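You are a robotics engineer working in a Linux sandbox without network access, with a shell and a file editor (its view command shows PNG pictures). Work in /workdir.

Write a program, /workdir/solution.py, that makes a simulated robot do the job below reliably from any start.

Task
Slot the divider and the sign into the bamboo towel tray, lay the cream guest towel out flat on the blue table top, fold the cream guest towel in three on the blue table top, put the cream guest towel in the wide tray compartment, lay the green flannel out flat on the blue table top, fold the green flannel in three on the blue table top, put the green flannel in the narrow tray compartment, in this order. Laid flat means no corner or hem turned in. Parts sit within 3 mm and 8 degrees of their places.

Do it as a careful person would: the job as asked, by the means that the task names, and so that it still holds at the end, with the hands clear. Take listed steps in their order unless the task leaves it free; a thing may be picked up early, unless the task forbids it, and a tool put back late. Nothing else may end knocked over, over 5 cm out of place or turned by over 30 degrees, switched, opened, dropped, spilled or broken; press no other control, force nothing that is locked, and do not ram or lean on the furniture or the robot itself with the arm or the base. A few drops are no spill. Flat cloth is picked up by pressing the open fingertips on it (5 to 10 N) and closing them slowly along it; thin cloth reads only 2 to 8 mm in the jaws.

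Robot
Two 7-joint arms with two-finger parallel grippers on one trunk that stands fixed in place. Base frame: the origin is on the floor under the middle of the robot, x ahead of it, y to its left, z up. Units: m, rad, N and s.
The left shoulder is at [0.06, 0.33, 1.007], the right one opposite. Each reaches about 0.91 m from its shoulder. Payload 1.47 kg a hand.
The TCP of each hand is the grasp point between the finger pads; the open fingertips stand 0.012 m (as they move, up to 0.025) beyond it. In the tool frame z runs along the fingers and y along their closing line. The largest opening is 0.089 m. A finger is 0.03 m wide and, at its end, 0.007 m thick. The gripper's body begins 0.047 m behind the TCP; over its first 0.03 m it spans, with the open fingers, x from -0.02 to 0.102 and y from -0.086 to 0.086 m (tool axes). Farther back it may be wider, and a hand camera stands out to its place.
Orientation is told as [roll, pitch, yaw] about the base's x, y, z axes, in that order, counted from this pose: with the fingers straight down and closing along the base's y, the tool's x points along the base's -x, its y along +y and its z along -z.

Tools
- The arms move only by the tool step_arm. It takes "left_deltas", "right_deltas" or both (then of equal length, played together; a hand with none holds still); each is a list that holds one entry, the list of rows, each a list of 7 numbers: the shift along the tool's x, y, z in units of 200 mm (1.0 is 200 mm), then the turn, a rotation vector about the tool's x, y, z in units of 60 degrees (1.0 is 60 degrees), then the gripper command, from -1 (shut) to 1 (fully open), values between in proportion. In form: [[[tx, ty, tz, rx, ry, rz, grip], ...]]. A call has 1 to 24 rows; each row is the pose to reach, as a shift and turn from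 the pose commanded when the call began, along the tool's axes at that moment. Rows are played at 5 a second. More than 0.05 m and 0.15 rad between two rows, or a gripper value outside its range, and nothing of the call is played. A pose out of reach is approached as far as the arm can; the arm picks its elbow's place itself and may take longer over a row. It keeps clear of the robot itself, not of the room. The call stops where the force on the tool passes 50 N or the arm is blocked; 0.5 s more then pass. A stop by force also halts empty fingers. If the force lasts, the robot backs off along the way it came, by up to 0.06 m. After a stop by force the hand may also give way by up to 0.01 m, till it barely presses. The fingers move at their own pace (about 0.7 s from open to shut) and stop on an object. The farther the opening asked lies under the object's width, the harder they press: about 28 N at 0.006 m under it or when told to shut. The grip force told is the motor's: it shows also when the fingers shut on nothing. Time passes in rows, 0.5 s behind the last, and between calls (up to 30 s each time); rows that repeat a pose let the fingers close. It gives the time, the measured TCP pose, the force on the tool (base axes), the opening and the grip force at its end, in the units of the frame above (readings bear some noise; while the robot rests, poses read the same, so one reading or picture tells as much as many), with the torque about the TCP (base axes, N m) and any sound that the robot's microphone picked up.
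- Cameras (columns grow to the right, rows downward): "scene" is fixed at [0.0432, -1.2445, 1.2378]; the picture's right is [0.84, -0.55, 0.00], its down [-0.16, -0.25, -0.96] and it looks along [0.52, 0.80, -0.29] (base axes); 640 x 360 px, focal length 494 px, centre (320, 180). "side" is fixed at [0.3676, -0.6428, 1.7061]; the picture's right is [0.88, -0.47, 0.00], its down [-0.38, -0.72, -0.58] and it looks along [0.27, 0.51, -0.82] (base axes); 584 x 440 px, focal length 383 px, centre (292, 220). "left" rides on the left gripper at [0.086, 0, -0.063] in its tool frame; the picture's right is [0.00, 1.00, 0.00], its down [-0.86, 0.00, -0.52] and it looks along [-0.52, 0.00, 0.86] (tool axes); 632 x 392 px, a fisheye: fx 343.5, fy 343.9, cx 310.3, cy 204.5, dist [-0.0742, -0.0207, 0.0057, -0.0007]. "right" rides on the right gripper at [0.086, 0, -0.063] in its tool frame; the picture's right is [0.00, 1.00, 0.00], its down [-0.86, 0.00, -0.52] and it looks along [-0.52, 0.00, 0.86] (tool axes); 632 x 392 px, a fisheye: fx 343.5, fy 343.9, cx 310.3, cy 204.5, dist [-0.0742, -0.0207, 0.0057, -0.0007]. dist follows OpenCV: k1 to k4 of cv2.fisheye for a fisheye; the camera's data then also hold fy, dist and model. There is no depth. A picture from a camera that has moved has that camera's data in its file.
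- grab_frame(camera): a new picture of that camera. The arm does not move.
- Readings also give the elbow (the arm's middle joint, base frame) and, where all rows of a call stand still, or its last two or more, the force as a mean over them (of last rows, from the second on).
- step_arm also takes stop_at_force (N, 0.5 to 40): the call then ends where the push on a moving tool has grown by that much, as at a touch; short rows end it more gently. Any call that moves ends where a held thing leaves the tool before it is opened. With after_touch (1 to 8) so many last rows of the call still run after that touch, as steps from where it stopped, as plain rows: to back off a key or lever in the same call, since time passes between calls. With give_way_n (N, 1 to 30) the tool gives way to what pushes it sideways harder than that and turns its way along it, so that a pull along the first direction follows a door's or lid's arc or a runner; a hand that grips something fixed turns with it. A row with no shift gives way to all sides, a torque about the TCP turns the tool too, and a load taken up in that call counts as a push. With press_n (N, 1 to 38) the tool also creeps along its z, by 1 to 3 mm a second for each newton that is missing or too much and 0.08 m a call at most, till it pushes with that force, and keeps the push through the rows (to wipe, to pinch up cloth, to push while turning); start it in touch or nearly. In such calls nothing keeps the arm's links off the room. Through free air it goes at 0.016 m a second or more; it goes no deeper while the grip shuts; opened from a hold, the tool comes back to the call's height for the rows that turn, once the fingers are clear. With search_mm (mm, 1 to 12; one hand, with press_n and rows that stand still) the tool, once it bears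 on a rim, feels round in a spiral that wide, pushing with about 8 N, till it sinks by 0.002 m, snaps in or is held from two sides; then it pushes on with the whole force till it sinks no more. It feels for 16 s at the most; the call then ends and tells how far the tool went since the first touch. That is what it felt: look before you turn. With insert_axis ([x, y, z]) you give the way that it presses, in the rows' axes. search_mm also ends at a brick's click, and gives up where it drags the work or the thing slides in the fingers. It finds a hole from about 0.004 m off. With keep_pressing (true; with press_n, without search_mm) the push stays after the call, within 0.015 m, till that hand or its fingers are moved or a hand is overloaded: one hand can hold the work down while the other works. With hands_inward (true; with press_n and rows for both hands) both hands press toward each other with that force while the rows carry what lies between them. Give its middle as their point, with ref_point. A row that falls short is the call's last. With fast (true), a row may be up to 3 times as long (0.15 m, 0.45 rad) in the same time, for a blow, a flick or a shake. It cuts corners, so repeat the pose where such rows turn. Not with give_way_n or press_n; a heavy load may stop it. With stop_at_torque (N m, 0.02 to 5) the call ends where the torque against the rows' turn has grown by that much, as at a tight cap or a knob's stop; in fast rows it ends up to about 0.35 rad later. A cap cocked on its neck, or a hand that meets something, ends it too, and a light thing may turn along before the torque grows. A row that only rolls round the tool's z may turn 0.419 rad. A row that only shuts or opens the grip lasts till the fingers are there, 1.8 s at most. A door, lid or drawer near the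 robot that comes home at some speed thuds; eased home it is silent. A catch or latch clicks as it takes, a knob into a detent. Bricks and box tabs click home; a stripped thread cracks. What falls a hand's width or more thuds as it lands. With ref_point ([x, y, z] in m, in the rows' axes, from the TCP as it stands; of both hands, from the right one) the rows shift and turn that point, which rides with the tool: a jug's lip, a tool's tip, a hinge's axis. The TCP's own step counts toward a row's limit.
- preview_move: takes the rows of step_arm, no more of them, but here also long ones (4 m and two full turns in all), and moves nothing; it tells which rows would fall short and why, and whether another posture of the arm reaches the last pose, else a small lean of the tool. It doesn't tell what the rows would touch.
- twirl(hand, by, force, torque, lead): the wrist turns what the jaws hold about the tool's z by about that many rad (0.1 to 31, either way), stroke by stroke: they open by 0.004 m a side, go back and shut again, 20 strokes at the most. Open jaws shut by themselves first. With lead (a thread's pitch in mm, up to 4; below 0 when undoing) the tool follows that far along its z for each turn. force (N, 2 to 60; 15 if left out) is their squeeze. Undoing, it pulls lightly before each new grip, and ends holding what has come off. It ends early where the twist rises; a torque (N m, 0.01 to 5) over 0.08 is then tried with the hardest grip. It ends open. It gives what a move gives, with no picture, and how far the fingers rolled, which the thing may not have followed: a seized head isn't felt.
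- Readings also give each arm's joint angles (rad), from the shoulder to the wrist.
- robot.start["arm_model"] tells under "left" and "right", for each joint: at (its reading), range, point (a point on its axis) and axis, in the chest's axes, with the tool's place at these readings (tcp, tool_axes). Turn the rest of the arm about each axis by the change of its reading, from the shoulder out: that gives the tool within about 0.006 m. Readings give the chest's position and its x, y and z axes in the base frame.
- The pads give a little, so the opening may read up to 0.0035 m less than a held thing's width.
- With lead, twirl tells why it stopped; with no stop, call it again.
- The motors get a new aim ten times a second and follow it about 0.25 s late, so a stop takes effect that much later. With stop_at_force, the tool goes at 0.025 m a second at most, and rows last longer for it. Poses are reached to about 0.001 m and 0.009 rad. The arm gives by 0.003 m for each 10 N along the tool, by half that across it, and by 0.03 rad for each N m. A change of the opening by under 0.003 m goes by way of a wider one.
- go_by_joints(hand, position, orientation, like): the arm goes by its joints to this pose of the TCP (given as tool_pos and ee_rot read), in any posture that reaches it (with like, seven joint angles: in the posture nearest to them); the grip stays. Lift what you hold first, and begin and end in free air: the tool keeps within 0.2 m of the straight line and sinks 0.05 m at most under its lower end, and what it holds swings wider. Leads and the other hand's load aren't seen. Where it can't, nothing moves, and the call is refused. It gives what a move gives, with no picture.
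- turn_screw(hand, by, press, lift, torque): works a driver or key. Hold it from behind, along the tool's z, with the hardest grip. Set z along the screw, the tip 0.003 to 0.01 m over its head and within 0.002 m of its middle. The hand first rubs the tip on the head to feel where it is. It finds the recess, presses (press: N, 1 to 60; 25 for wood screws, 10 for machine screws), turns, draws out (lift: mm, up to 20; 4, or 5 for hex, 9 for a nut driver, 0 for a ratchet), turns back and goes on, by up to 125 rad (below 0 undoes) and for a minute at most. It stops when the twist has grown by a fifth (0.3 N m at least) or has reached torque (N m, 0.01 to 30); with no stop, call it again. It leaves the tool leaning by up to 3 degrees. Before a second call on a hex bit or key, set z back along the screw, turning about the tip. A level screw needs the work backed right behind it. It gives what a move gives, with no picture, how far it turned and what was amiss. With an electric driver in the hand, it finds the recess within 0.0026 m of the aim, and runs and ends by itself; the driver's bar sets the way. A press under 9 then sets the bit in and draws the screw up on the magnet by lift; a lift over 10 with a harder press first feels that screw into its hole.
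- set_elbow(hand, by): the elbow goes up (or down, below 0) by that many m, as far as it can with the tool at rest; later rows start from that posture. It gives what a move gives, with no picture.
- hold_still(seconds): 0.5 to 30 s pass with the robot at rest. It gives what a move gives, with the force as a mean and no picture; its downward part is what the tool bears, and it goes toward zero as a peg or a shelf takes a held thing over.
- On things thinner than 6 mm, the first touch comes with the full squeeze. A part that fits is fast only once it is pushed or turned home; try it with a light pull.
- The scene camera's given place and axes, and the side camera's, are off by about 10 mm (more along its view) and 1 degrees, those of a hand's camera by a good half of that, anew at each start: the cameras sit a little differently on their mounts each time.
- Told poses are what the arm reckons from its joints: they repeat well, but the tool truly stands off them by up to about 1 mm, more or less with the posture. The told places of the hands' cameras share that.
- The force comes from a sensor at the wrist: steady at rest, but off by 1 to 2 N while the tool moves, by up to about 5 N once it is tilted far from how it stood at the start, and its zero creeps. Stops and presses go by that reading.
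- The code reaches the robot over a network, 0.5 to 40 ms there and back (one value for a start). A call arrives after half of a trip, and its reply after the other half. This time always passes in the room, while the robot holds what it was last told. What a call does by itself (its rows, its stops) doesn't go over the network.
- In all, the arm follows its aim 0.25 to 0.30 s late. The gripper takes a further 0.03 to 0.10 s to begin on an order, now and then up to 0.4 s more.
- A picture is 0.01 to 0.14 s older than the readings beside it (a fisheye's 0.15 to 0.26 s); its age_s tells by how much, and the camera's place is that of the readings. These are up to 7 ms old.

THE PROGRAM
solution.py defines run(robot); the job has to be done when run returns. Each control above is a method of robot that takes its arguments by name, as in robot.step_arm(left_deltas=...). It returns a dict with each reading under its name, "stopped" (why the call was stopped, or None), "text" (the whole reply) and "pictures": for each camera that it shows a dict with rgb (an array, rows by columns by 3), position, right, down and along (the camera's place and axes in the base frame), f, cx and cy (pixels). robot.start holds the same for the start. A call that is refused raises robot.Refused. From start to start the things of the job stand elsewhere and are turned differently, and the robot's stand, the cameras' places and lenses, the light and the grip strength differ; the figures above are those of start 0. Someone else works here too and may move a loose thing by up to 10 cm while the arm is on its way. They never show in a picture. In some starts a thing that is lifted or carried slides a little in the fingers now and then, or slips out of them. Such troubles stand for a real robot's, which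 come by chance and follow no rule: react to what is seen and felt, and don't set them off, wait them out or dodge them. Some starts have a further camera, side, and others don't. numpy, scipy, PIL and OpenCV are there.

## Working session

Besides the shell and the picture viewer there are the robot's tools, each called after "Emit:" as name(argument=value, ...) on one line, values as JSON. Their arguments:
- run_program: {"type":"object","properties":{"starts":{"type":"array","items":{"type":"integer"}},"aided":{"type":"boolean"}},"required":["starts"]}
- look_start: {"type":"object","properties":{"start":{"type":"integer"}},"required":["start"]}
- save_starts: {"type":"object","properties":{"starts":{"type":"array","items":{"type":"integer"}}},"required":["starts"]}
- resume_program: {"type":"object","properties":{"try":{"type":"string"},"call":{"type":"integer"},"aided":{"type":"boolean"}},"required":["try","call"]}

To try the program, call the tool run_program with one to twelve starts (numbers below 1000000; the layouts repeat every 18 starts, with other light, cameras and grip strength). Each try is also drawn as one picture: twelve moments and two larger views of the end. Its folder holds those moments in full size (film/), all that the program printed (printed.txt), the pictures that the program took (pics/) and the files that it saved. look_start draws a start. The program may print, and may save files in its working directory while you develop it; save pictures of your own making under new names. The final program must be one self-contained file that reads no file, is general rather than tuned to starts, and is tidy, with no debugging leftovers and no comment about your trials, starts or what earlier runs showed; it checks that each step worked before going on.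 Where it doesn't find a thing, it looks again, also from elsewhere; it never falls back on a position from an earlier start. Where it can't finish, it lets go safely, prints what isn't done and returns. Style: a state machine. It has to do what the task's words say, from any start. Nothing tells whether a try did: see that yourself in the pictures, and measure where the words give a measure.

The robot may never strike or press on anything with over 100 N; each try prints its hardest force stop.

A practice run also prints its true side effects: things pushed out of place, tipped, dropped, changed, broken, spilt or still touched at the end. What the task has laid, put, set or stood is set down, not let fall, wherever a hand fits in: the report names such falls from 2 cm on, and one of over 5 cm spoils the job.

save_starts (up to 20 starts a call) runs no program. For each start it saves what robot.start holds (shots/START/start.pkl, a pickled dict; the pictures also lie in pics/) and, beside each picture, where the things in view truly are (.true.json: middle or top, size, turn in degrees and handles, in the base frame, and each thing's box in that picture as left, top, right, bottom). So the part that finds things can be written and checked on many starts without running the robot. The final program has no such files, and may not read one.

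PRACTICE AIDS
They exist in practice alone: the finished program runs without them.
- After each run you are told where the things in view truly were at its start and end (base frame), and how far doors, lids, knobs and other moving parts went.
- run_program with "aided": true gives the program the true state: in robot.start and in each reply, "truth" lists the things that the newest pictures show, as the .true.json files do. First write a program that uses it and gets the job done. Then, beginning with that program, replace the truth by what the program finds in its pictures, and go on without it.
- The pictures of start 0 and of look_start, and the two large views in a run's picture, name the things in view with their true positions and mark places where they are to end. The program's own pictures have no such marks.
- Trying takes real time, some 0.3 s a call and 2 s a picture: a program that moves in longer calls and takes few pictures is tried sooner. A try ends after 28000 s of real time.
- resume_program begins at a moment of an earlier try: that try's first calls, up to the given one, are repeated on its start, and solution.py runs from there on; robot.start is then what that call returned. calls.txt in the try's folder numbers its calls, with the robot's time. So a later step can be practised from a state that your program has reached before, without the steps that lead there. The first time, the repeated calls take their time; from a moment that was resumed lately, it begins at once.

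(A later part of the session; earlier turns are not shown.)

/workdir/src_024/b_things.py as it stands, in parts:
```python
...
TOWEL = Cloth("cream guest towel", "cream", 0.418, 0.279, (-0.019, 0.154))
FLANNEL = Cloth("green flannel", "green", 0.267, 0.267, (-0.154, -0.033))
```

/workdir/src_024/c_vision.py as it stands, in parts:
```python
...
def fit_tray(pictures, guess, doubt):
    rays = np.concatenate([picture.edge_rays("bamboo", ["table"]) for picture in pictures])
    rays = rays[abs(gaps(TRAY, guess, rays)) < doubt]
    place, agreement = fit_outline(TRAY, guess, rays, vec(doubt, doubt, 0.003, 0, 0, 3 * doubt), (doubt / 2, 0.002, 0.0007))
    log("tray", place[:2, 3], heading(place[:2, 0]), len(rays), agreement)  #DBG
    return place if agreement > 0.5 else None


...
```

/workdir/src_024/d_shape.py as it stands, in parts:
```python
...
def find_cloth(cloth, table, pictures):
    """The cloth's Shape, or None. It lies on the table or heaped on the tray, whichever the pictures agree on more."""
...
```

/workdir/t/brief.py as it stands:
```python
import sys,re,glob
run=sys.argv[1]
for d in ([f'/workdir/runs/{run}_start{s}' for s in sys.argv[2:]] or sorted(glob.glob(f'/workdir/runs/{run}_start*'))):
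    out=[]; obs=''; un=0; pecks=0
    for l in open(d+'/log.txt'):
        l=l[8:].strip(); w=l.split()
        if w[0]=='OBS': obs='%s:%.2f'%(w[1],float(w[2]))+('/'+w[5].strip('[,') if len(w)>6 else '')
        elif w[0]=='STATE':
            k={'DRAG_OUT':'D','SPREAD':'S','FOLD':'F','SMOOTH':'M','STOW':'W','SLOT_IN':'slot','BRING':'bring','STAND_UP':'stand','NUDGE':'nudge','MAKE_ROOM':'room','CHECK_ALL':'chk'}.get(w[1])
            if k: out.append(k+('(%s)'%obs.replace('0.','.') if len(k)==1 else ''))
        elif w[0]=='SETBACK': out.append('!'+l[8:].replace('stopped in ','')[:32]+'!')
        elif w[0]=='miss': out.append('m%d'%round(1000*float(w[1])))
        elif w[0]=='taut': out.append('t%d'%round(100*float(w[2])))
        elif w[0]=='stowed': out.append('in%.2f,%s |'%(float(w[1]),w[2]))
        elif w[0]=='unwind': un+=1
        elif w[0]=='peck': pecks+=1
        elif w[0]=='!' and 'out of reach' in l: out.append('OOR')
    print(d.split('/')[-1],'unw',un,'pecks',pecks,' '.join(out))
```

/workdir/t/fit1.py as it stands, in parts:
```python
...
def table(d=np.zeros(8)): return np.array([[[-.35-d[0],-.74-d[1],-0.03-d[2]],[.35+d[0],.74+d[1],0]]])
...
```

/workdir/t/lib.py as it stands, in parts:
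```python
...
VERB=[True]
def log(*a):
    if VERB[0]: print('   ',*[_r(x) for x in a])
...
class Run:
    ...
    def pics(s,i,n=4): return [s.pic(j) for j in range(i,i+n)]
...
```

Emit:
run_program(starts=[212,213,214,215,216,217,218,219,220,221,222,223])

```text
start 212: the program ran to its end; ended at 563 s after 357 calls; force stops 0; side effects: none; picture: runs/024_start212/film.png
truly, at the start (base frame, m): dark divider middle [0.668, -0.01, 0.762], turned 169.0 degrees; towel sign middle [0.749, 0.261, 0.78], turned -119.0 degrees; cream guest towel middle [0.715, 0.402, 0.763], its own corners [[0.718, 0.483, 0.743], [0.647, 0.405, 0.743], [0.66, 0.265, 0.743], [0.717, 0.485, 0.78]], 23% lying open; blue table top top [0.72, 0.0, 0.74], turned -90.0 degrees; wide tray compartment top [0.615, -0.308, 0.746], turned -90.0 degrees; green flannel middle [0.462, 0.371, 0.761], its own corners [[0.509, 0.357, 0.744], [0.466, 0.275, 0.743], [0.39, 0.292, 0.747], [0.539, 0.424, 0.749]], 30% lying open; narrow tray compartment top [0.615, -0.469, 0.746], turned -90.0 degrees; bamboo towel tray middle [0.629, -0.375, 0.76], turned -90.0 degrees
truly, at the end (base frame, m): dark divider middle [0.611, -0.401, 0.768], turned 90.0 degrees; towel sign middle [0.793, -0.321, 0.786], turned -90.0 degrees; cream guest towel middle [0.613, -0.31, 0.758], its own corners [[0.479, -0.382, 0.757], [0.757, -0.373, 0.749], [0.726, -0.236, 0.759], [0.484, -0.259, 0.759]], 32% lying open; blue table top top [0.72, 0.0, 0.74], turned -90.0 degrees; wide tray compartment top [0.611, -0.308, 0.746], turned -90.0 degrees; green flannel middle [0.611, -0.472, 0.755], its own corners [[0.484, -0.511, 0.764], [0.749, -0.508, 0.765], [0.744, -0.436, 0.755], [0.484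, -0.446, 0.758]], 35% lying open; narrow tray compartment top [0.611, -0.469, 0.746], turned -90.0 degrees; bamboo towel tray middle [0.625, -0.375, 0.76], turned -90.0 degrees; towel tray leaflet middle [0.907, 0.024, 0.873], turned -90.0 degrees

start 213: the program ran to its end; ended at 502 s after 321 calls; force stops 0; side effects: none; picture: runs/024_start213/film.png
truly, at the start (base frame, m): dark divider middle [0.62, -0.193, 0.762], turned -160.0 degrees; towel sign middle [0.519, -0.09, 0.78], turned -92.0 degrees; cream guest towel middle [0.576, 0.246, 0.764], its own corners [[0.579, 0.322, 0.743], [0.507, 0.244, 0.743], [0.537, 0.104, 0.743], [0.569, 0.327, 0.794]], 23% lying open; blue table top top [0.57, -0.2, 0.74], turned -90.0 degrees; wide tray compartment top [0.465, -0.508, 0.746], turned -90.0 degrees; green flannel middle [0.383, 0.206, 0.763], its own corners [[0.425, 0.2, 0.745], [0.397, 0.111, 0.745], [0.331, 0.116, 0.747], [0.454, 0.271, 0.751]], 29% lying open; narrow tray compartment top [0.465, -0.669, 0.746], turned -90.0 degrees; bamboo towel tray middle [0.479, -0.575, 0.76], turned -90.0 degrees; towel tray leaflet middle [0.803, -0.211, 0.873], turned -93.0 degrees
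truly, at the end (base frame, m): dark divider middle [0.459, -0.601, 0.768], turned 90.0 degrees; towel sign middle [0.641, -0.521, 0.786], turned -90.0 degrees; cream guest towel middle [0.45, -0.505, 0.757], its own corners [[0.593, -0.551, 0.757], [0.321, -0.56, 0.756], [0.309, -0.445, 0.761], [0.577, -0.443, 0.773]], 32% lying open; blue table top top [0.57, -0.2, 0.74], turned -90.0 degrees; wide tray compartment top [0.46, -0.507, 0.746], turned -90.0 degrees; green flannel middle [0.457, -0.674, 0.757], its own corners [[0.34, -0.635, 0.758], [0.327, -0.704, 0.767], [0.589, -0.72, 0.765], [0.589, -0.654, 0.754]], 34% lying open; narrow tray compartment top [0.46, -0.668, 0.746], turned -90.0 degrees; bamboo towel tray middle [0.474, -0.575, 0.76], turned -90.0 degrees; towel tray leaflet middle [0.803, -0.211, 0.873], turned -93.0 degrees

start 214: the program ran to its end; ended at 893 s after 550 calls; force stops 0; side effects: none; picture: runs/024_start214/film.png
truly, at the start (base frame, m): dark divider middle [0.664, -0.011, 0.762], turned -142.0 degrees; towel sign middle [0.772, 0.196, 0.78], turned -107.0 degrees; cream guest towel middle [0.763, 0.469, 0.764], its own corners [[0.742, 0.541, 0.743], [0.699, 0.447, 0.743], [0.765, 0.323, 0.743], [0.739, 0.546, 0.79]], 22% lying open; blue table top top [0.72, 0.0, 0.74], turned -90.0 degrees; wide tray compartment top [0.615, -0.308, 0.746], turned -90.0 degrees; green flannel middle [0.541, 0.327, 0.762], its own corners [[0.578, 0.311, 0.743], [0.52, 0.237, 0.745], [0.473, 0.253, 0.747], [0.632, 0.377, 0.751]], 28% lying open; narrow tray compartment top [0.615, -0.469, 0.746], turned -90.0 degrees; bamboo towel tray middle [0.629, -0.375, 0.76], turned -90.0 degrees
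truly, at the end (base frame, m): dark divider middle [0.612, -0.402, 0.768], turned 90.0 degrees; towel sign middle [0.793, -0.32, 0.786], turned -89.0 degrees; cream guest towel middle [0.608, -0.304, 0.759], its own corners [[0.479, -0.382, 0.759], [0.738, -0.374, 0.749], [0.742, -0.249, 0.766], [0.48, -0.257, 0.768]], 32% lying open; blue table top top [0.72, 0.0, 0.74], turned -90.0 degrees; wide tray compartment top [0.612, -0.308, 0.746], turned -90.0 degrees; green flannel middle [0.613, -0.474, 0.758], its own corners [[0.483, -0.507, 0.756], [0.728, -0.506, 0.752], [0.745, -0.432, 0.78], [0.486, -0.436, 0.771]], 34% lying open; narrow tray compartment top [0.612, -0.469, 0.746], turned -90.0 degrees; bamboo towel tray middle [0.626, -0.376, 0.76], turned -90.0 degrees; towel tray leaflet middle [0.944, -0.032, 0.873], turned -86.0 degrees
SPREAD: a pose was out of reach

start 215: the program ran to its end; ended at 529 s after 339 calls; force stops 0; side effects: none; picture: runs/024_start215/film.png
truly, at the start (base frame, m): dark divider middle [0.564, -0.117, 0.762], turned -125.0 degrees; towel sign middle [0.683, 0.053, 0.78], turned -113.0 degrees; cream guest towel middle [0.61, 0.264, 0.765], its own corners [[0.633, 0.344, 0.743], [0.548, 0.28, 0.743], [0.529, 0.151, 0.743], [0.623, 0.342, 0.798]], 23% lying open; blue table top top [0.62, -0.2, 0.74], turned -90.0 degrees; wide tray compartment top [0.515, -0.508, 0.746], turned -90.0 degrees; green flannel middle [0.369, 0.168, 0.76], its own corners [[0.412, 0.156, 0.743], [0.384, 0.068, 0.744], [0.301, 0.086, 0.748], [0.445, 0.223, 0.749]], 30% lying open; narrow tray compartment top [0.515, -0.669, 0.746], turned -90.0 degrees
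truly, at the end (base frame, m): dark divider middle [0.51, -0.601, 0.768], turned -90.0 degrees; towel sign middle [0.691, -0.521, 0.786], turned -90.0 degrees; cream guest towel middle [0.504, -0.514, 0.756], its own corners [[0.639, -0.579, 0.757], [0.365, -0.563, 0.755], [0.373, -0.443, 0.769], [0.651, -0.458, 0.768]], 34% lying open; blue table top top [0.62, -0.2, 0.74], turned -90.0 degrees; wide tray compartment top [0.51, -0.508, 0.746], turned -90.0 degrees; green flannel middle [0.514, -0.676, 0.755], its own corners [[0.389, -0.63, 0.764], [0.654, -0.646, 0.769], [0.647, -0.711, 0.754], [0.38, -0.702, 0.754]], 36% lying open; narrow tray compartment top [0.51, -0.669, 0.746], turned -90.0 degrees; bamboo towel tray middle [0.524, -0.575, 0.76], turned -90.0 degrees

start 216: the program ran to its end; ended at 507 s after 310 calls; force stops 0; side effects: none; picture: runs/024_start216/film.png
truly, at the start (base frame, m): dark divider middle [0.717, -0.055, 0.762], turned 65.0 degrees; towel sign middle [0.7, 0.081, 0.78], turned -89.0 degrees; cream guest towel middle [0.789, 0.413, 0.764], its own corners [[0.762, 0.489, 0.743], [0.729, 0.391, 0.743], [0.803, 0.268, 0.743], [0.764, 0.491, 0.793]], 22% lying open; blue table top top [0.77, -0.05, 0.74], turned -90.0 degrees; wide tray compartment top [0.665, -0.358, 0.746], turned -90.0 degrees; green flannel middle [0.569, 0.388, 0.763], its own corners [[0.605, 0.372, 0.743], [0.556, 0.286, 0.749], [0.491, 0.319, 0.748], [0.657, 0.437, 0.755]], 30% lying open; narrow tray compartment top [0.665, -0.519, 0.746], turned -90.0 degrees
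truly, at the end (base frame, m): dark divider middle [0.662, -0.451, 0.768], turned 90.0 degrees; towel sign middle [0.843, -0.37, 0.786], turned -90.0 degrees; cream guest towel middle [0.658, -0.361, 0.759], its own corners [[0.526, -0.409, 0.753], [0.775, -0.405, 0.766], [0.807, -0.291, 0.77], [0.534, -0.299, 0.778]], 33% lying open; blue table top top [0.77, -0.05, 0.74], turned -90.0 degrees; wide tray compartment top [0.662, -0.358, 0.746], turned -90.0 degrees; green flannel middle [0.668, -0.507, 0.759], its own corners [[0.537, -0.547, 0.761], [0.785, -0.535, 0.751], [0.802, -0.481, 0.768], [0.541, -0.481, 0.756]], 33% lying open; narrow tray compartment top [0.662, -0.519, 0.746], turned -90.0 degrees; bamboo towel tray middle [0.676, -0.425, 0.76], turned -90.0 degrees; towel tray leaflet middle [1.002, -0.066, 0.873], turned -92.0 degrees

start 217: the program ran to its end; ended at 601 s after 385 calls; force stops 0; side effects: none; picture: runs/024_start217/film.png
truly, at the start (base frame, m): dark divider middle [0.572, -0.202, 0.762], turned -54.0 degrees; towel sign middle [0.768, -0.022, 0.78], turned -113.0 degrees; cream guest towel middle [0.665, 0.152, 0.763], its own corners [[0.668, 0.233, 0.743], [0.597, 0.155, 0.743], [0.61, 0.015, 0.743], [0.667, 0.235, 0.78]], 23% lying open; blue table top top [0.67, -0.25, 0.74], turned -90.0 degrees; wide tray compartment top [0.565, -0.558, 0.746], turned -90.0 degrees; green flannel middle [0.447, 0.072, 0.761], its own corners [[0.494, 0.057, 0.744], [0.455, -0.028, 0.743], [0.385, -0.011, 0.747], [0.519, 0.12, 0.745]], 30% lying open; narrow tray compartment top [0.565, -0.719, 0.746], turned -90.0 degrees; bamboo towel tray middle [0.579, -0.625, 0.76], turned -90.0 degrees
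truly, at the end (base frame, m): dark divider middle [0.561, -0.651, 0.768], turned -90.0 degrees; towel sign middle [0.743, -0.57, 0.786], turned -90.0 degrees; cream guest towel middle [0.563, -0.551, 0.757], its own corners [[0.424, -0.621, 0.76], [0.695, -0.616, 0.772], [0.702, -0.494, 0.76], [0.431, -0.499, 0.759]], 33% lying open; blue table top top [0.67, -0.25, 0.74], turned -90.0 degrees; wide tray compartment top [0.562, -0.557, 0.746], turned -90.0 degrees; green flannel middle [0.562, -0.726, 0.755], its own corners [[0.694, -0.769, 0.755], [0.701, -0.699, 0.773], [0.435, -0.68, 0.766], [0.429, -0.754, 0.761]], 35% lying open; narrow tray compartment top [0.561, -0.718, 0.746], turned -90.0 degrees; bamboo towel tray middle [0.575, -0.625, 0.76], turned -90.0 degrees; towel tray leaflet middle [0.909, -0.25, 0.873], turned -90.0 degrees
SPREAD: a pinch missed the cream guest towel

start 218: the program ran to its end; ended at 673 s after 419 calls; force stops 0; side effects: none; picture: runs/024_start218/film.png
truly, at the start (base frame, m): dark divider middle [0.622, -0.264, 0.762], turned -95.0 degrees; towel sign middle [0.704, -0.109, 0.78], turned -114.0 degrees; cream guest towel middle [0.738, 0.156, 0.765], its own corners [[0.75, 0.234, 0.744], [0.672, 0.166, 0.743], [0.679, 0.034, 0.743], [0.744, 0.229, 0.791]], 22% lying open; blue table top top [0.72, -0.3, 0.74], turned -90.0 degrees; wide tray compartment top [0.615, -0.608, 0.746], turned -90.0 degrees; green flannel middle [0.527, 0.107, 0.761], its own corners [[0.569, 0.084, 0.743], [0.513, 0.008, 0.748], [0.443, 0.038, 0.747], [0.613, 0.141, 0.748]], 30% lying open; narrow tray compartment top [0.615, -0.769, 0.746], turned -90.0 degrees
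truly, at the end (base frame, m): dark divider middle [0.611, -0.702, 0.768], turned -90.0 degrees; towel sign middle [0.792, -0.62, 0.786], turned -89.0 degrees; cream guest towel middle [0.614, -0.612, 0.757], its own corners [[0.475, -0.666, 0.754], [0.748, -0.675, 0.757], [0.754, -0.547, 0.777], [0.479, -0.552, 0.764]], 34% lying open; blue table top top [0.72, -0.3, 0.74], turned -90.0 degrees; wide tray compartment top [0.611, -0.608, 0.746], turned -90.0 degrees; green flannel middle [0.614, -0.758, 0.756], its own corners [[0.484, -0.726, 0.755], [0.483, -0.797, 0.766], [0.745, -0.807, 0.761], [0.749, -0.73, 0.761]], 36% lying open; narrow tray compartment top [0.611, -0.769, 0.746], turned -90.0 degrees; bamboo towel tray middle [0.625, -0.676, 0.76], turned -90.0 degrees
SPREAD: stopped in row 10 (left hand): the held thing left the tool; the commanded pose is now the measured one
SPREAD: a pinch missed the green flannel
SPREAD: stopped in row 10 (left hand): the held thing left the tool; the commanded pose is now the measured one

start 219: the program ran to its end; ended at 849 s after 522 calls; force stops 0; side effects: none; picture: runs/024_start219/film.png
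truly, at the start (base frame, m): dark divider middle [0.661, 0.114, 0.762], turned -123.0 degrees; towel sign middle [0.711, 0.328, 0.78], turned -129.0 degrees; cream guest towel middle [0.676, 0.612, 0.765], its own corners [[0.664, 0.687, 0.743], [0.606, 0.601, 0.743], [0.663, 0.467, 0.743], [0.655, 0.691, 0.793]], 23% lying open; blue table top top [0.67, 0.15, 0.74], turned -90.0 degrees; wide tray compartment top [0.565, -0.158, 0.746], turned -90.0 degrees; green flannel middle [0.455, 0.505, 0.762], its own corners [[0.492, 0.482, 0.744], [0.429, 0.413, 0.745], [0.365, 0.444, 0.746], [0.548, 0.532, 0.755]], 30% lying open; narrow tray compartment top [0.565, -0.319, 0.746], turned -90.0 degrees; bamboo towel tray middle [0.579, -0.225, 0.76], turned -90.0 degrees
truly, at the end (base frame, m): dark divider middle [0.553, -0.266, 0.768], turned 90.0 degrees; towel sign middle [0.734, -0.186, 0.786], turned -90.0 degrees; cream guest towel middle [0.55, -0.166, 0.755], its own corners [[0.415, -0.232, 0.763], [0.688, -0.231, 0.774], [0.686, -0.106, 0.756], [0.415, -0.11, 0.756]], 34% lying open; blue table top top [0.67, 0.15, 0.74], turned -90.0 degrees; wide tray compartment top [0.554, -0.173, 0.746], turned -90.0 degrees; green flannel middle [0.552, -0.334, 0.756], its own corners [[0.427, -0.372, 0.764], [0.422, -0.307, 0.756], [0.685, -0.299, 0.756], [0.691, -0.354, 0.762]], 35% lying open; narrow tray compartment top [0.553, -0.334, 0.746], turned -90.0 degrees; bamboo towel tray middle [0.568, -0.241, 0.76], turned -90.0 degrees
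SPREAD: a pinch missed the cream guest towel
SPREAD: a pinch missed the cream guest towel

start 220: the program ran to its end; ended at 558 s after 356 calls; force stops 0; side effects: none; picture: runs/024_start220/film.png
truly, at the start (base frame, m): dark divider middle [0.664, 0.041, 0.762], turned -34.0 degrees; towel sign middle [0.774, 0.266, 0.78], turned -98.0 degrees; cream guest towel middle [0.758, 0.444, 0.764], its own corners [[0.755, 0.529, 0.743], [0.694, 0.444, 0.743], [0.72, 0.303, 0.743], [0.751, 0.519, 0.801]], 23% lying open; blue table top top [0.72, 0.0, 0.74], turned -90.0 degrees; wide tray compartment top [0.615, -0.308, 0.746], turned -90.0 degrees; green flannel middle [0.528, 0.38, 0.762], its own corners [[0.571, 0.373, 0.744], [0.543, 0.286, 0.744], [0.474, 0.288, 0.747], [0.6, 0.448, 0.751]], 28% lying open; narrow tray compartment top [0.615, -0.469, 0.746], turned -90.0 degrees; bamboo towel tray middle [0.629, -0.375, 0.76], turned -90.0 degrees
truly, at the end (base frame, m): dark divider middle [0.61, -0.401, 0.768], turned -90.0 degrees; towel sign middle [0.791, -0.322, 0.786], turned -90.0 degrees; cream guest towel middle [0.608, -0.305, 0.755], its own corners [[0.473, -0.244, 0.755], [0.74, -0.25, 0.757], [0.755, -0.378, 0.761], [0.477, -0.371, 0.771]], 35% lying open; blue table top top [0.72, 0.0, 0.74], turned -90.0 degrees; wide tray compartment top [0.61, -0.308, 0.746], turned -90.0 degrees; green flannel middle [0.61, -0.477, 0.755], its own corners [[0.488, -0.421, 0.759], [0.754, -0.453, 0.767], [0.742, -0.52, 0.757], [0.479, -0.504, 0.756]], 35% lying open; narrow tray compartment top [0.61, -0.469, 0.746], turned -90.0 degrees; bamboo towel tray middle [0.624, -0.376, 0.76], turned -90.0 degrees
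DRAG_OUT: a pinch missed the green flannel

start 221: the program ran to its end; ended at 661 s after 428 calls; force stops 0; side effects: none; picture: runs/024_start221/film.png
truly, at the start (base frame, m): dark divider middle [0.642, -0.082, 0.762], turned 113.0 degrees; towel sign middle [0.76, 0.096, 0.78], turned -70.0 degrees; cream guest towel middle [0.715, 0.302, 0.763], its own corners [[0.718, 0.383, 0.743], [0.647, 0.305, 0.743], [0.66, 0.165, 0.743], [0.717, 0.385, 0.78]], 23% lying open; blue table top top [0.72, -0.1, 0.74], turned -90.0 degrees; wide tray compartment top [0.615, -0.408, 0.746], turned -90.0 degrees; green flannel middle [0.517, 0.293, 0.761], its own corners [[0.564, 0.287, 0.744], [0.537, 0.199, 0.743], [0.465, 0.202, 0.747], [0.583, 0.358, 0.751]], 30% lying open; narrow tray compartment top [0.615, -0.569, 0.746], turned -90.0 degrees
truly, at the end (base frame, m): dark divider middle [0.61, -0.501, 0.768], turned 90.0 degrees; towel sign middle [0.792, -0.42, 0.786], turned 90.0 degrees; cream guest towel middle [0.615, -0.416, 0.759], its own corners [[0.479, -0.474, 0.769], [0.746, -0.456, 0.765], [0.752, -0.33, 0.751], [0.476, -0.346, 0.753]], 34% lying open; blue table top top [0.72, -0.1, 0.74], turned -90.0 degrees; wide tray compartment top [0.61, -0.407, 0.746], turned -90.0 degrees; green flannel middle [0.614, -0.568, 0.755], its own corners [[0.486, -0.609, 0.765], [0.481, -0.534, 0.755], [0.749, -0.538, 0.755], [0.754, -0.604, 0.767]], 36% lying open; narrow tray compartment top [0.61, -0.568, 0.746], turned -90.0 degrees; bamboo towel tray middle [0.624, -0.475, 0.76], turned -90.0 degrees; towel tray leaflet middle [0.958, -0.096, 0.873], turned -90.0 degrees
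BRING: stopped in row 17 (left hand): the held thing left the tool; the commanded pose is now the measured one

start 222: the program ran to its end; ended at 521 s after 339 calls; force stops 0; side effects: none; picture: runs/024_start222/film.png
truly, at the start (base frame, m): dark divider middle [0.493, -0.42, 0.762], turned -51.0 degrees; towel sign middle [0.571, -0.18, 0.78], turned -72.0 degrees; cream guest towel middle [0.571, 0.1, 0.763], its own corners [[0.569, 0.171, 0.743], [0.505, 0.091, 0.743], [0.546, -0.045, 0.743], [0.555, 0.177, 0.788]], 23% lying open; blue table top top [0.57, -0.35, 0.74], turned -90.0 degrees; wide tray compartment top [0.465, -0.658, 0.746], turned -90.0 degrees; green flannel middle [0.384, -0.011, 0.761], its own corners [[0.426, -0.021, 0.744], [0.391, -0.107, 0.744], [0.322, -0.093, 0.747], [0.463, 0.048, 0.752]], 29% lying open; narrow tray compartment top [0.465, -0.819, 0.746], turned -90.0 degrees; bamboo towel tray middle [0.479, -0.725, 0.76], turned -90.0 degrees
truly, at the end (base frame, m): dark divider middle [0.458, -0.751, 0.768], turned -90.0 degrees; towel sign middle [0.64, -0.672, 0.786], turned -90.0 degrees; cream guest towel middle [0.457, -0.663, 0.758], its own corners [[0.596, -0.715, 0.76], [0.329, -0.714, 0.767], [0.325, -0.594, 0.76], [0.595, -0.603, 0.752]], 32% lying open; blue table top top [0.57, -0.35, 0.74], turned -90.0 degrees; wide tray compartment top [0.458, -0.658, 0.746], turned -90.0 degrees; green flannel middle [0.463, -0.824, 0.758], its own corners [[0.332, -0.847, 0.755], [0.334, -0.782, 0.766], [0.596, -0.796, 0.77], [0.59, -0.863, 0.758]], 36% lying open; narrow tray compartment top [0.458, -0.819, 0.746], turned -90.0 degrees; bamboo towel tray middle [0.472, -0.726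, 0.76], turned -90.0 degrees; towel tray leaflet middle [0.79, -0.423, 0.873], turned -88.0 degrees

start 223: the program ran to its end; ended at 487 s after 310 calls; force stops 0; side effects: none; picture: runs/024_start223/film.png
truly, at the start (base frame, m): dark divider middle [0.531, -0.156, 0.762], turned 56.0 degrees; towel sign middle [0.55, 0.047, 0.78], turned -78.0 degrees; cream guest towel middle [0.591, 0.301, 0.764], its own corners [[0.583, 0.375, 0.743], [0.522, 0.29, 0.743], [0.571, 0.156, 0.743], [0.57, 0.379, 0.794]], 23% lying open; blue table top top [0.57, -0.15, 0.74], turned -90.0 degrees; wide tray compartment top [0.465, -0.458, 0.746], turned -90.0 degrees; green flannel middle [0.364, 0.265, 0.761], its own corners [[0.408, 0.265, 0.744], [0.39, 0.174, 0.743], [0.323, 0.17, 0.747], [0.426, 0.34, 0.751]], 29% lying open; narrow tray compartment top [0.465, -0.619, 0.746], turned -90.0 degrees; bamboo towel tray middle [0.479, -0.525, 0.76], turned -90.0 degrees
truly, at the end (base frame, m): dark divider middle [0.459, -0.55, 0.768], turned 90.0 degrees; towel sign middle [0.64, -0.469, 0.786], turned -90.0 degrees; cream guest towel middle [0.458, -0.466, 0.759], its own corners [[0.583, -0.51, 0.773], [0.325, -0.51, 0.773], [0.332, -0.39, 0.765], [0.604, -0.405, 0.75]], 33% lying open; blue table top top [0.57, -0.15, 0.74], turned -90.0 degrees; wide tray compartment top [0.459, -0.457, 0.746], turned -90.0 degrees; green flannel middle [0.46, -0.626, 0.756], its own corners [[0.592, -0.665, 0.755], [0.332, -0.654, 0.755], [0.334, -0.587, 0.768], [0.596, -0.595, 0.761]], 34% lying open; narrow tray compartment top [0.459, -0.618, 0.746], turned -90.0 degrees; bamboo towel tray middle [0.473, -0.524, 0.76], turned -90.0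 degrees; towel tray leaflet middle [0.81, -0.131, 0.873], turned -89.0 degrees
```

```bash
cd /workdir; python3 t/brief.py 024; cat > t/ends1.py <<'E'
import sys,glob,cv2,numpy as np
ims=[]
for d in sorted(glob.glob(f'/workdir/runs/{sys.argv[1]}_start*'),key=lambda d:int(d.split('start')[-1])):
    if sys.argv[2:] and d.split('start')[-1] not in sys.argv[2:]: continue
    im=cv2.imread(sorted(glob.glob(d+'/pics/*right.png'),key=lambda f:int(f.split('/')[-1].split('_')[0]))[-1])[:360,70:470].copy()
    cv2.putText(im,d.split('start')[-1],(350,18),0,.6,(0,255,255),1,16); ims.append(im)
ims+=[0*ims[0]]*(-len(ims)%4)
cv2.imwrite('/workdir/pics/m.png',np.vstack([np.hstack(ims[i:i+4]) for i in range(0,len(ims),4)]))
E
python3 t/ends1.py 024; grep -E "^.{8}(tray|STATE)" runs/024_start219/log.txt | cut -c9-70 | tr '\n' ';' | sed 's/STATE //g; s/cream guest //g; s/INSPECT_CLOTH [a-z ]*t=[0-9.]*;//g'
```

```text
024_start212 unw 10 pecks 2 slot bring slot room room D(3:.22) S(4:.40) t36 S(5:.85) t39 F(6:.99) F(7:.67) W(8:.33) m22 m5 in1.01,0.0 | D(10:.28) S(11:.53) t22 M(12:.94) M(13:.95) S(14:.96) t23 F(15:1.00) F(16:.67) W(17:.34) m17 m12 m2 in1.04,0.0 | chk in1.03,0.0 | in1.03,0.0 |
024_start213 unw 10 pecks 5 slot slot OOR room room D(3:.22) S(4:.31) t43 S(5:.57) t40 F(6:.99) F(7:.67) W(8:.35) m-15 m0 in1.03,0.0 | D(10:.32) S(11:.45) t27 S(12:.83) t24 F(13:1.00) F(14:.67) W(15:.34) m-6 in1.03,0.0 | chk in1.04,0.0 | in1.03,0.0 |
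024_start214 unw 12 pecks 1 slot bring slot room room D(3:.21) S(4:.42) t46 S(5:.44) t35 S(6:.83) t37 S(7:.88) t35 S(8:.88) t39 F(9:1.00) F(10:.65) D(11:.29) S(12:.23) t24 S(13:.31) t27 S(14:.39) t22 OOR !a pose was out of reach! D(15:.18) S(16:.39) t36 S(17:.33) t38 S(18:.57) t35 M(19:.92) F(20:1.00) F(21:.67) W(22:.32) m26 m11 in1.02,0.0 | D(24:.27) S(25:.50) t22 S(26:.91) t24 F(27:.97) F(28:.64) W(29:.31) m-9 in1.06,0.0 | chk in1.03,0.0 | in1.05,0.0 |
024_start215 unw 13 pecks 3 slot slot room room D(3:.22) S(4:.35) t38 M(5:.98) F(6:1.00) F(7:.69) W(8:.34) m-9 in1.06,0.0 | D(10:.30) S(11:.60) t33 S(12:.51) t34 S(13:.49) t23 S(14:.81) t23 F(15:1.00) F(16:.71) W(17:.36) m-10 in1.03,0.0 | chk in1.07,0.0 | in1.02,0.0 |
024_start216 unw 4 pecks 3 slot slot room room D(3:.22) S(4:.40) t46 S(5:.61) t24 S(6:.69) t21 S(7:.90) t41 F(8:1.00) F(9:.69) W(10:.34) m3 in1.09,0.0 | D(12:.32) S(13:.51) t23 F(14:1.00) F(15:.67) W(16:.35) m6 in1.00,0.0 | chk in1.09,0.0 | in1.00,0.0 |
024_start217 unw 9 pecks 2 slot slot room room D(3:.22) S(4:.37) !a pinch missed the cream guest t! S(5:.36) t24 S(6:.43) t26 S(7:.92) t38 F(8:.99) F(9:.68) W(10:.33) m13 m6 in1.05,0.0 | D(12:.29) S(13:.50) t33 S(14:.46) t21 S(15:.51) t20 D(16:.51) S(17:.36) t23 F(18:1.00) F(19:.67) W(20:.33) m-10 in1.04,0.0 | chk in1.06,0.0 | in1.03,0.0 |
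024_start218 unw 11 pecks 7 slot slot room room D(3:.22) S(4:.34) t45 S(5:.46) t37 S(6:.86) t39 F(7:1.01) F(8:.69) W(9:.35) m-5 in1.08,0.0 | D(11:.32) S(12:.57) t22 !row 10 (left hand): the held thi! D(13:.22) S(14:.37) !a pinch missed the green flannel! S(15:.36) !row 10 (left hand): the held thi! D(16:.24) S(17:.45) t24 S(18:.76) t23 F(19:1.00) F(20:.70) W(21:.36) m-33 m9 in1.08,0.0 | chk in1.09,0.0 | in1.08,0.0 |
024_start219 unw 15 pecks 5 slot bring slot room room D(3:.22) S(4:.39) t33 S(5:.70) t45 S(6:.55) t42 D(7:.44) S(8:.37) t27 S(9:.50) !a pinch missed the cream guest t! S(10:.52) !a pinch missed the cream guest t! D(11:.52) S(12:.38) t38 S(13:.55) t27 S(14:.72) t26 S(15:.78) t39 F(16:.97) F(17:.67) F(18:.67) W(19:.33) m6 in1.05,0.0 | D(21:.28) S(22:.54) t23 S(23:.77) t23 F(24:1.00) F(25:.65) W(26:.33) m20 m9 in1.04,0.0 | chk in1.06,0.0 | in1.05,0.0 |
024_start220 unw 9 pecks 5 slot bring slot room room D(3:.22) S(4:.42) t39 S(5:.82) t25 S(6:.92) t40 F(7:1.00) F(8:.68) W(9:.33) m3 in1.12,0.0 | D(11:.27) !a pinch missed the green flannel! D(12:.28) S(13:.39) t23 S(14:.57) t23 F(15:.99) F(16:.67) W(17:.33) m-10 in1.09,0.0 | chk in1.09,0.0 | in1.06,0.0 |
024_start221 unw 9 pecks 3 slot bring !row 17 (left hand): the held thi! stand slot room room D(3:.22) S(4:.35) t42 S(5:.82) t38 F(6:.99) F(7:.68) W(8:.33) m3 in1.08,0.0 | D(10:.32) S(11:.56) t20 S(12:.52) t25 S(13:.51) t22 S(14:.69) t25 M(15:.98) M(16:.98) S(17:.98) t24 F(18:1.00) F(19:.68) W(20:.33) m0 in1.06,0.0 | chk in1.07,0.0 | in1.06,0.0 |
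024_start222 unw 8 pecks 3 slot slot room room D(3:.23) S(4:.35) t39 S(5:.59) t37 F(6:.99) F(7:.67) W(8:.33) m-17 m-2 in1.02,0.0 | D(10:.29) S(11:.34) t19 S(12:.33) t21 S(13:.36) t21 M(14:.96) F(15:1.00) F(16:.70) W(17:.37) m-10 in1.02,0.0 | chk in1.01,0.0 | in1.00,0.0 |
024_start223 unw 12 pecks 3 slot slot room room D(3:.22) S(4:.38) t39 S(5:.84) t38 F(6:.98) F(7:.65) W(8:.31) m2 in1.01,0.0 | D(10:.22) S(11:.41) t24 S(12:.62) t23 F(13:.99) F(14:.66) W(15:.33) m-8 in1.01,0.0 | chk in1.01,0.0 | in1.02,0.0 |
SURVEY divider t=0.0;tray [0.5639, -0.2244] -0.0008 5742 0.9217;INSPECT_PART divider t=21.4;SLOT_IN divider t=33.2;tray [0.5662, -0.2248] -0.0026 680 0.9965;tray [0.5592, -0.2241] -0.006 647 1.0;INSPECT_PART divider t=87.2;tray [0.558, -0.2261] -0.0078 2973 0.9078;INSPECT_PART sign t=96.4;BRING sign t=101.0;INSPECT_PART sign t=124.5;SLOT_IN sign t=127.7;tray [0.5566, -0.2243] -0.0063 261 1.0;INSPECT_PART sign t=162.2;tray [0.5571, -0.2249] -0.0089 2457 0.9709;MAKE_ROOM towel t=166.1;MAKE_ROOM towel t=189.0;DRAG_OUT towel t=204.7;SPREAD towel t=234.7;SPREAD towel t=264.2;SPREAD towel t=295.0;DRAG_OUT towel t=325.0;SPREAD towel t=354.4;SPREAD towel t=385.9;RECOVER towel t=394.6;SPREAD towel t=407.2;RECOVER towel t=415.5;DRAG_OUT towel t=429.8;SPREAD towel t=459.9;SPREAD towel t=489.9;SPREAD towel t=527.6;SPREAD towel t=562.5;FOLD towel t=597.5;FOLD towel t=615.3;FOLD towel t=627.7;STOW towel t=645.6;tray [0.5538, -0.2384] -0.0074 446 0.9964;tray [0.5539, -0.2384] -0.0069 715 1.0;tray [0.5539, -0.2399] -0.005 2843 0.917;DRAG_OUT green flannel t=683.7;SPREAD green flannel t=708.0;SPREAD green flannel t=740.1;FOLD green flannel t=766.0;FOLD green flannel t=782.6;STOW green flannel t=799.2;tray [0.5541, -0.2379] -0.0051 468 1.0;tray [0.5539, -0.2381] -0.0064 439 1.0;tray [0.5542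, -0.2396] -0.006 2737 0.8789;CHECK_ALL [] t=839.2;tray [0.5539, -0.2403] -0.0057 2900 0.8814;
```

View /workdir/pics/m.png

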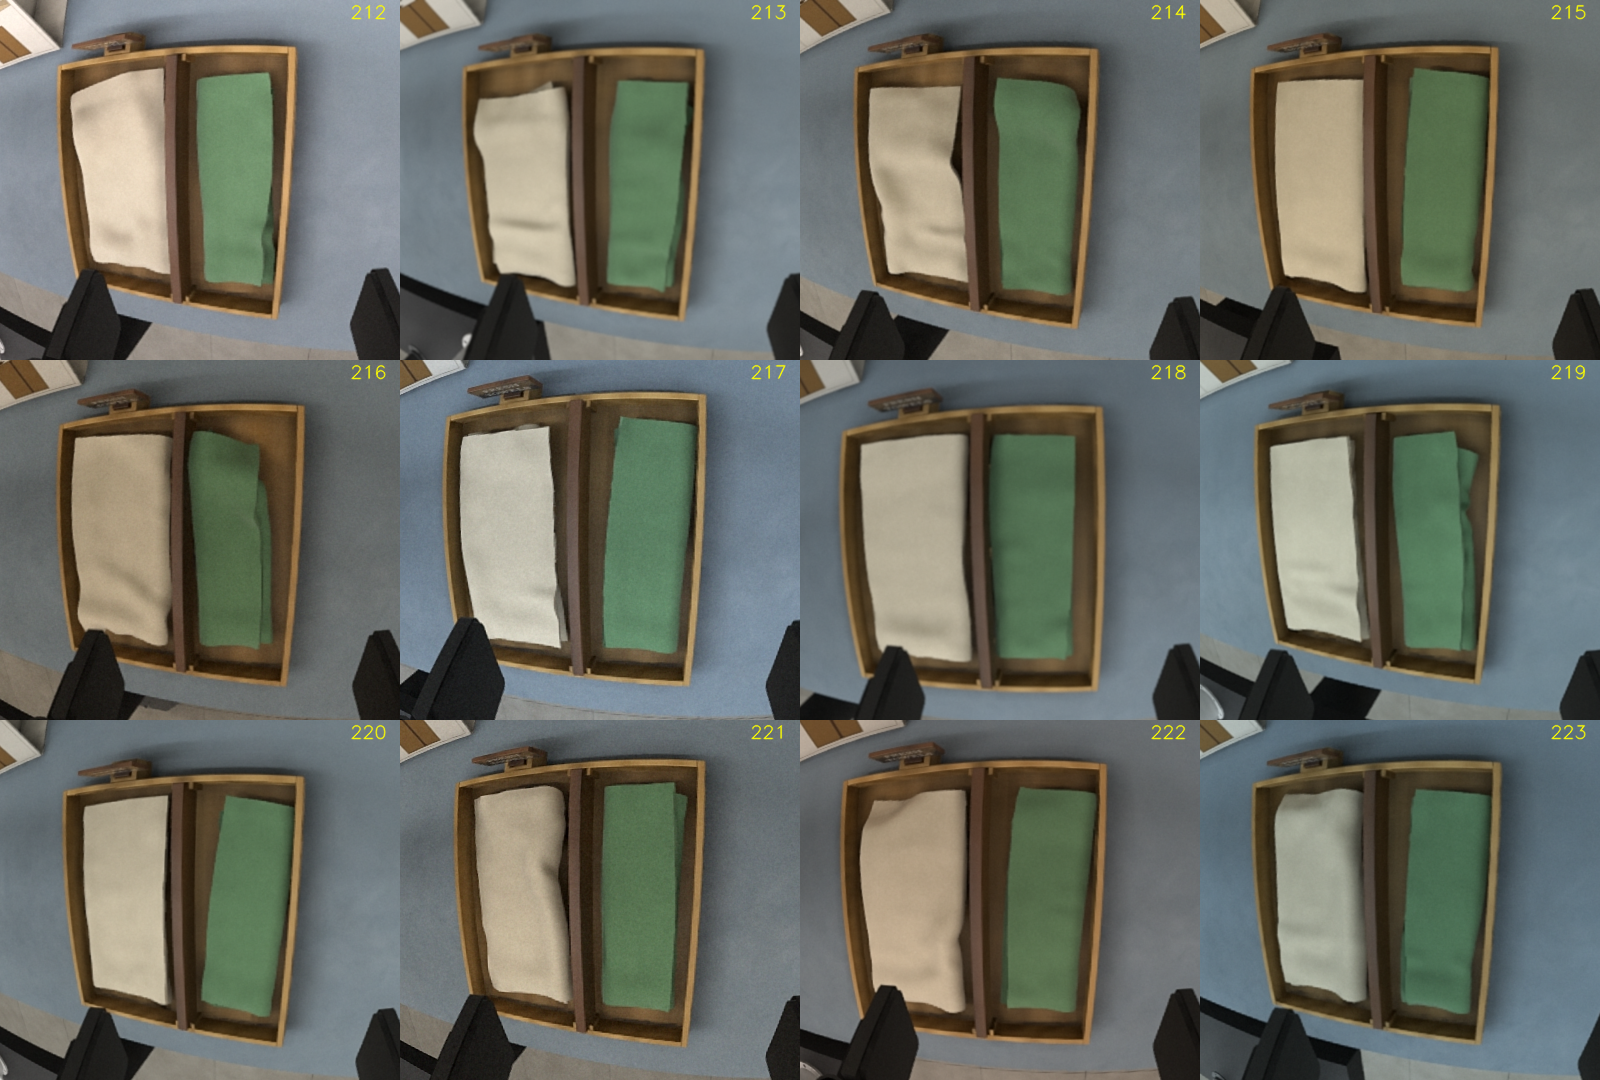

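```bash
cd /workdir && cat t/pick.py; python3 - <<'E'
import cv2,numpy as np
ims=[]
for s,os_ in ((214,(9,10,11,14)),(219,(4,5,6,7,8,9,10,11,12,13,14,15,16,17)),(221,(15,17))):
    for o in os_:
        im=cv2.imread(f'runs/024_start{s}/o{o:02d}.jpg'); cv2.putText(im,f'{s}:{o}',(4,18),0,.6,(0,255,255),1,16); ims.append(cv2.resize(im,(360,288)))
cv2.imwrite('pics/m2.png',np.vstack([np.hstack(ims[i:i+5]) for i in range(0,len(ims),5)]))
E
```

```text
import sys,cv2,numpy as np
run=sys.argv[1]; ims=[]
for a in sys.argv[2:]:
    s,os_=a.split(':')
    for o in os_.split(','):
        im=cv2.imread(f'/workdir/runs/{run}_start{s}/o{int(o):02d}.jpg')[30:354,30:450].copy(); cv2.putText(im,f'{s}:{o}',(5,15),0,.5,(0,255,255),1,16); ims.append(im)
ims+=[0*ims[0]]*(-len(ims)%4)
cv2.imwrite('/workdir/pics/m.png',np.vstack([np.hstack(ims[i:i+4]) for i in range(0,len(ims),4)]))
```

View /workdir/pics/m2.png

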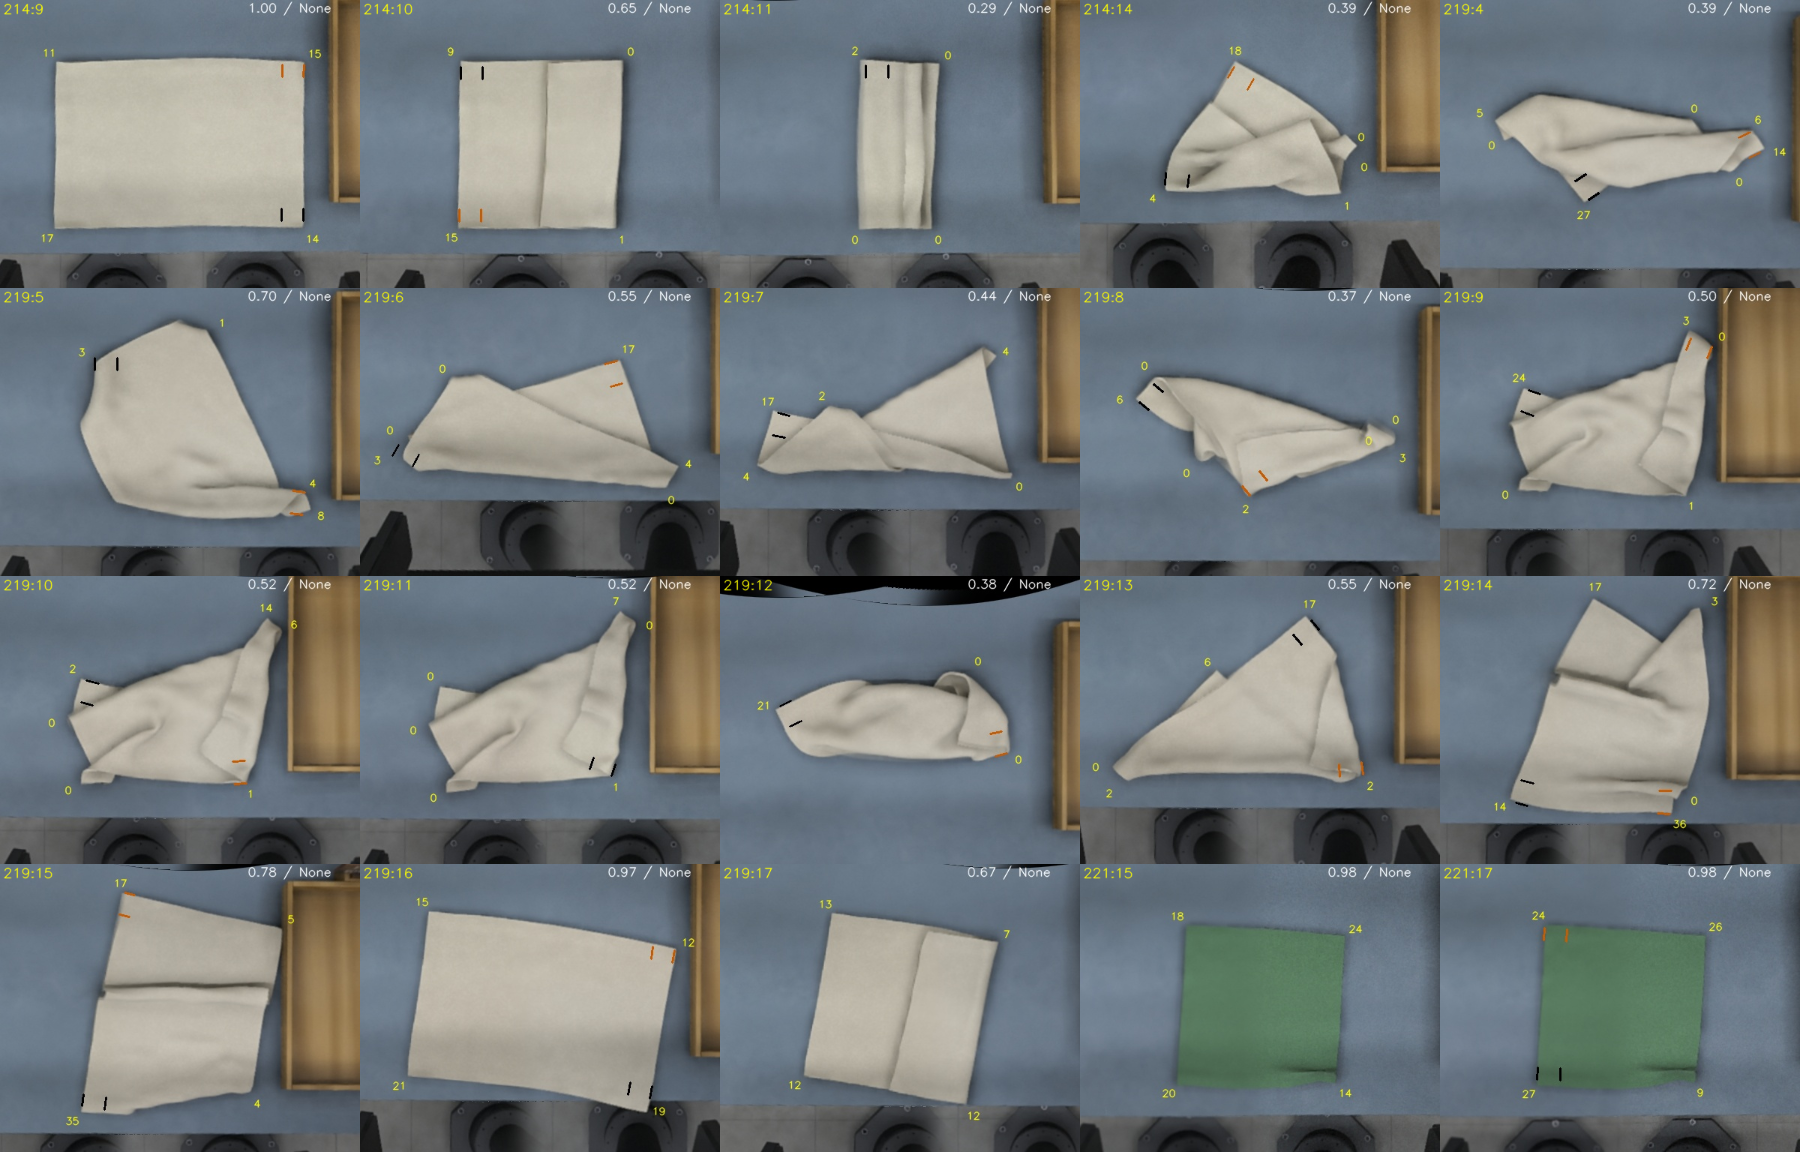

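```bash
cd /workdir && python3 - <<'E'
exec(open('/workdir/t/lib.py').read())
VERB[0]=False
r=Run('024_start219')
for n,o in enumerate(r.k['obs'][3:19],4):
    P=r.pics(o['shot']-4); t=fit_tray(P,r.tray,0.03); print(n, None if t is None else t[:2,3].round(4))
import re
m=[]
for run in ('019','022','024'):
  for d in sorted(glob.glob(f'/workdir/runs/{run}_start*')):
    r=Run(d.split('/')[-1]); obs=None
    for l in open(d+'/log.txt'):
        l=l[8:]
        if l.startswith('OBS'): obs=l.split()[1:3]
        if l.startswith('STATE FOLD') and float(obs[1])>.9 and run!='019':
            o=r.k['obs'][int(obs[0])-1]; s=find_cloth(TOWEL if o['name']=='cream' else FLANNEL,r.table,r.pics(o['shot']-4)); m.append(s.outline[:,0].min()-r.table.low[0])
print(np.sort(m).round(3))
E
grep -v -E "drift|posture" runs/024_start214/log.txt | grep -B6 -A1 "SETBACK" | cut -c1-420;  grep -v -E "drift|posture" runs/024_start219/log.txt | grep -A9 "OBS 15" | cut -c1-300
```

```text
4 [ 0.5578 -0.2258]
5 [ 0.5577 -0.2242]
6 [ 0.5578 -0.225 ]
7 [ 0.5578 -0.2249]
8 [ 0.5574 -0.2253]
9 [ 0.5577 -0.226 ]
10 [ 0.554  -0.2398]
11 [ 0.5544 -0.2405]
12 [ 0.5538 -0.2401]
13 [ 0.5537 -0.241 ]
14 [ 0.5539 -0.2408]
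15 [ 0.5535 -0.2412]
16 [ 0.5537 -0.2407]
17 [ 0.5538 -0.2407]
18 [ 0.5543 -0.2403]
19 [ 0.5543 -0.2407]
[0.    0.001 0.001 0.008 0.024 0.027 0.028 0.03  0.031 0.032 0.032 0.033 0.033 0.034 0.034 0.035 0.036 0.036 0.036 0.036 0.037 0.037 0.038 0.038 0.039 0.039 0.04  0.04  0.04  0.04  0.04  0.041 0.041
 0.041 0.043 0.044 0.045 0.045 0.047 0.048 0.049 0.05  0.052 0.055 0.055 0.055 0.056 0.056 0.058 0.058 0.067]
[ 1018] STATE SPREAD cream guest towel t=487.1
[ 1037] pinch t=495.9  ['l', [0.4302, 0.1018, 0.7712], [0.3, 1.7, 7.0], 0.0095] ['r', [0.5938, -0.0003, 0.7696], [-0.9, 1.2, 8.1], 0.004] 
[ 1037] joints [-0.777, 1.033, 1.389, 2.274, -1.243, 1.101, 1.267] [-0.14, 1.093, 1.019, 1.463, -0.981, 1.134, 1.607]
[ 1061] taut 0.1821 0.2181 [0.06, 3.31]
[ 1082] laid t=511.4  ['l', [0.4387, 0.098, 0.7897], [5.9, -2.3, 24.7], 0.0073] ['r', [0.4359, -0.1024, 0.7767], [2.1, 2.9, 8.0], 0.0035] 
[ 1090]   q [[-0.841, 1.311, 1.573, 2.265, -1.391, 1.358, -0.154], [-0.609, 0.557, 1.133, 2.33, -0.82, 0.707, 2.693]] [[[0.435, 0.102, 0.778], 1.5708, [0.0, 0.0]], [[0.435, -0.102, 0.778], -4.7124, [0.0, 0.0]]]
[ 1090] SETBACK a pose was out of reach 
[ 1090] STATE RECOVER cream guest towel t=513.9
[ 1076] OBS 15 0.7841 [0.5216, 0.092] None
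[ 1076] rect [0.2756, 0.386] [0.2944, 0.2821] -0.209 [0.003, 0.0166, 0.0062, 0.006] 0.7841
[ 1076] pair 0.2677
[ 1076] STATE SPREAD cream guest towel t=562.5
[ 1090] pinch t=571.7  ['l', [0.3645, 0.216, 0.7686], [-0.2, 2.0, 8.2], 0.0059] ['r', [0.675, 0.1758, 0.7702], [1.9, -0.3, 8.4], 0.0049] 
[ 1090] joints [-1.328, 0.665, 1.522, 2.683, -1.089, 0.761, 0.993] [0.143, 1.566, 1.323, 0.873, -1.253, 0.866, -0.415]
[ 1113] taut 0.3013 0.3913 [0.16, 0.2, 0.11, 0.55, 5.2]
[ 1128] laid t=589.4  ['l', [0.3842, 0.3752, 0.7772], [0.4, -1.8, 1.3], 0.0049] ['r', [0.3829, -0.0004, 0.7746], [0.8, 2.2, 3.6], 0.0046] 
[ 1134] STATE INSPECT_CLOTH cream guest towel t=592.6
[ 1141] OBS 16 0.9744 [0.4669, 0.1738] None
```

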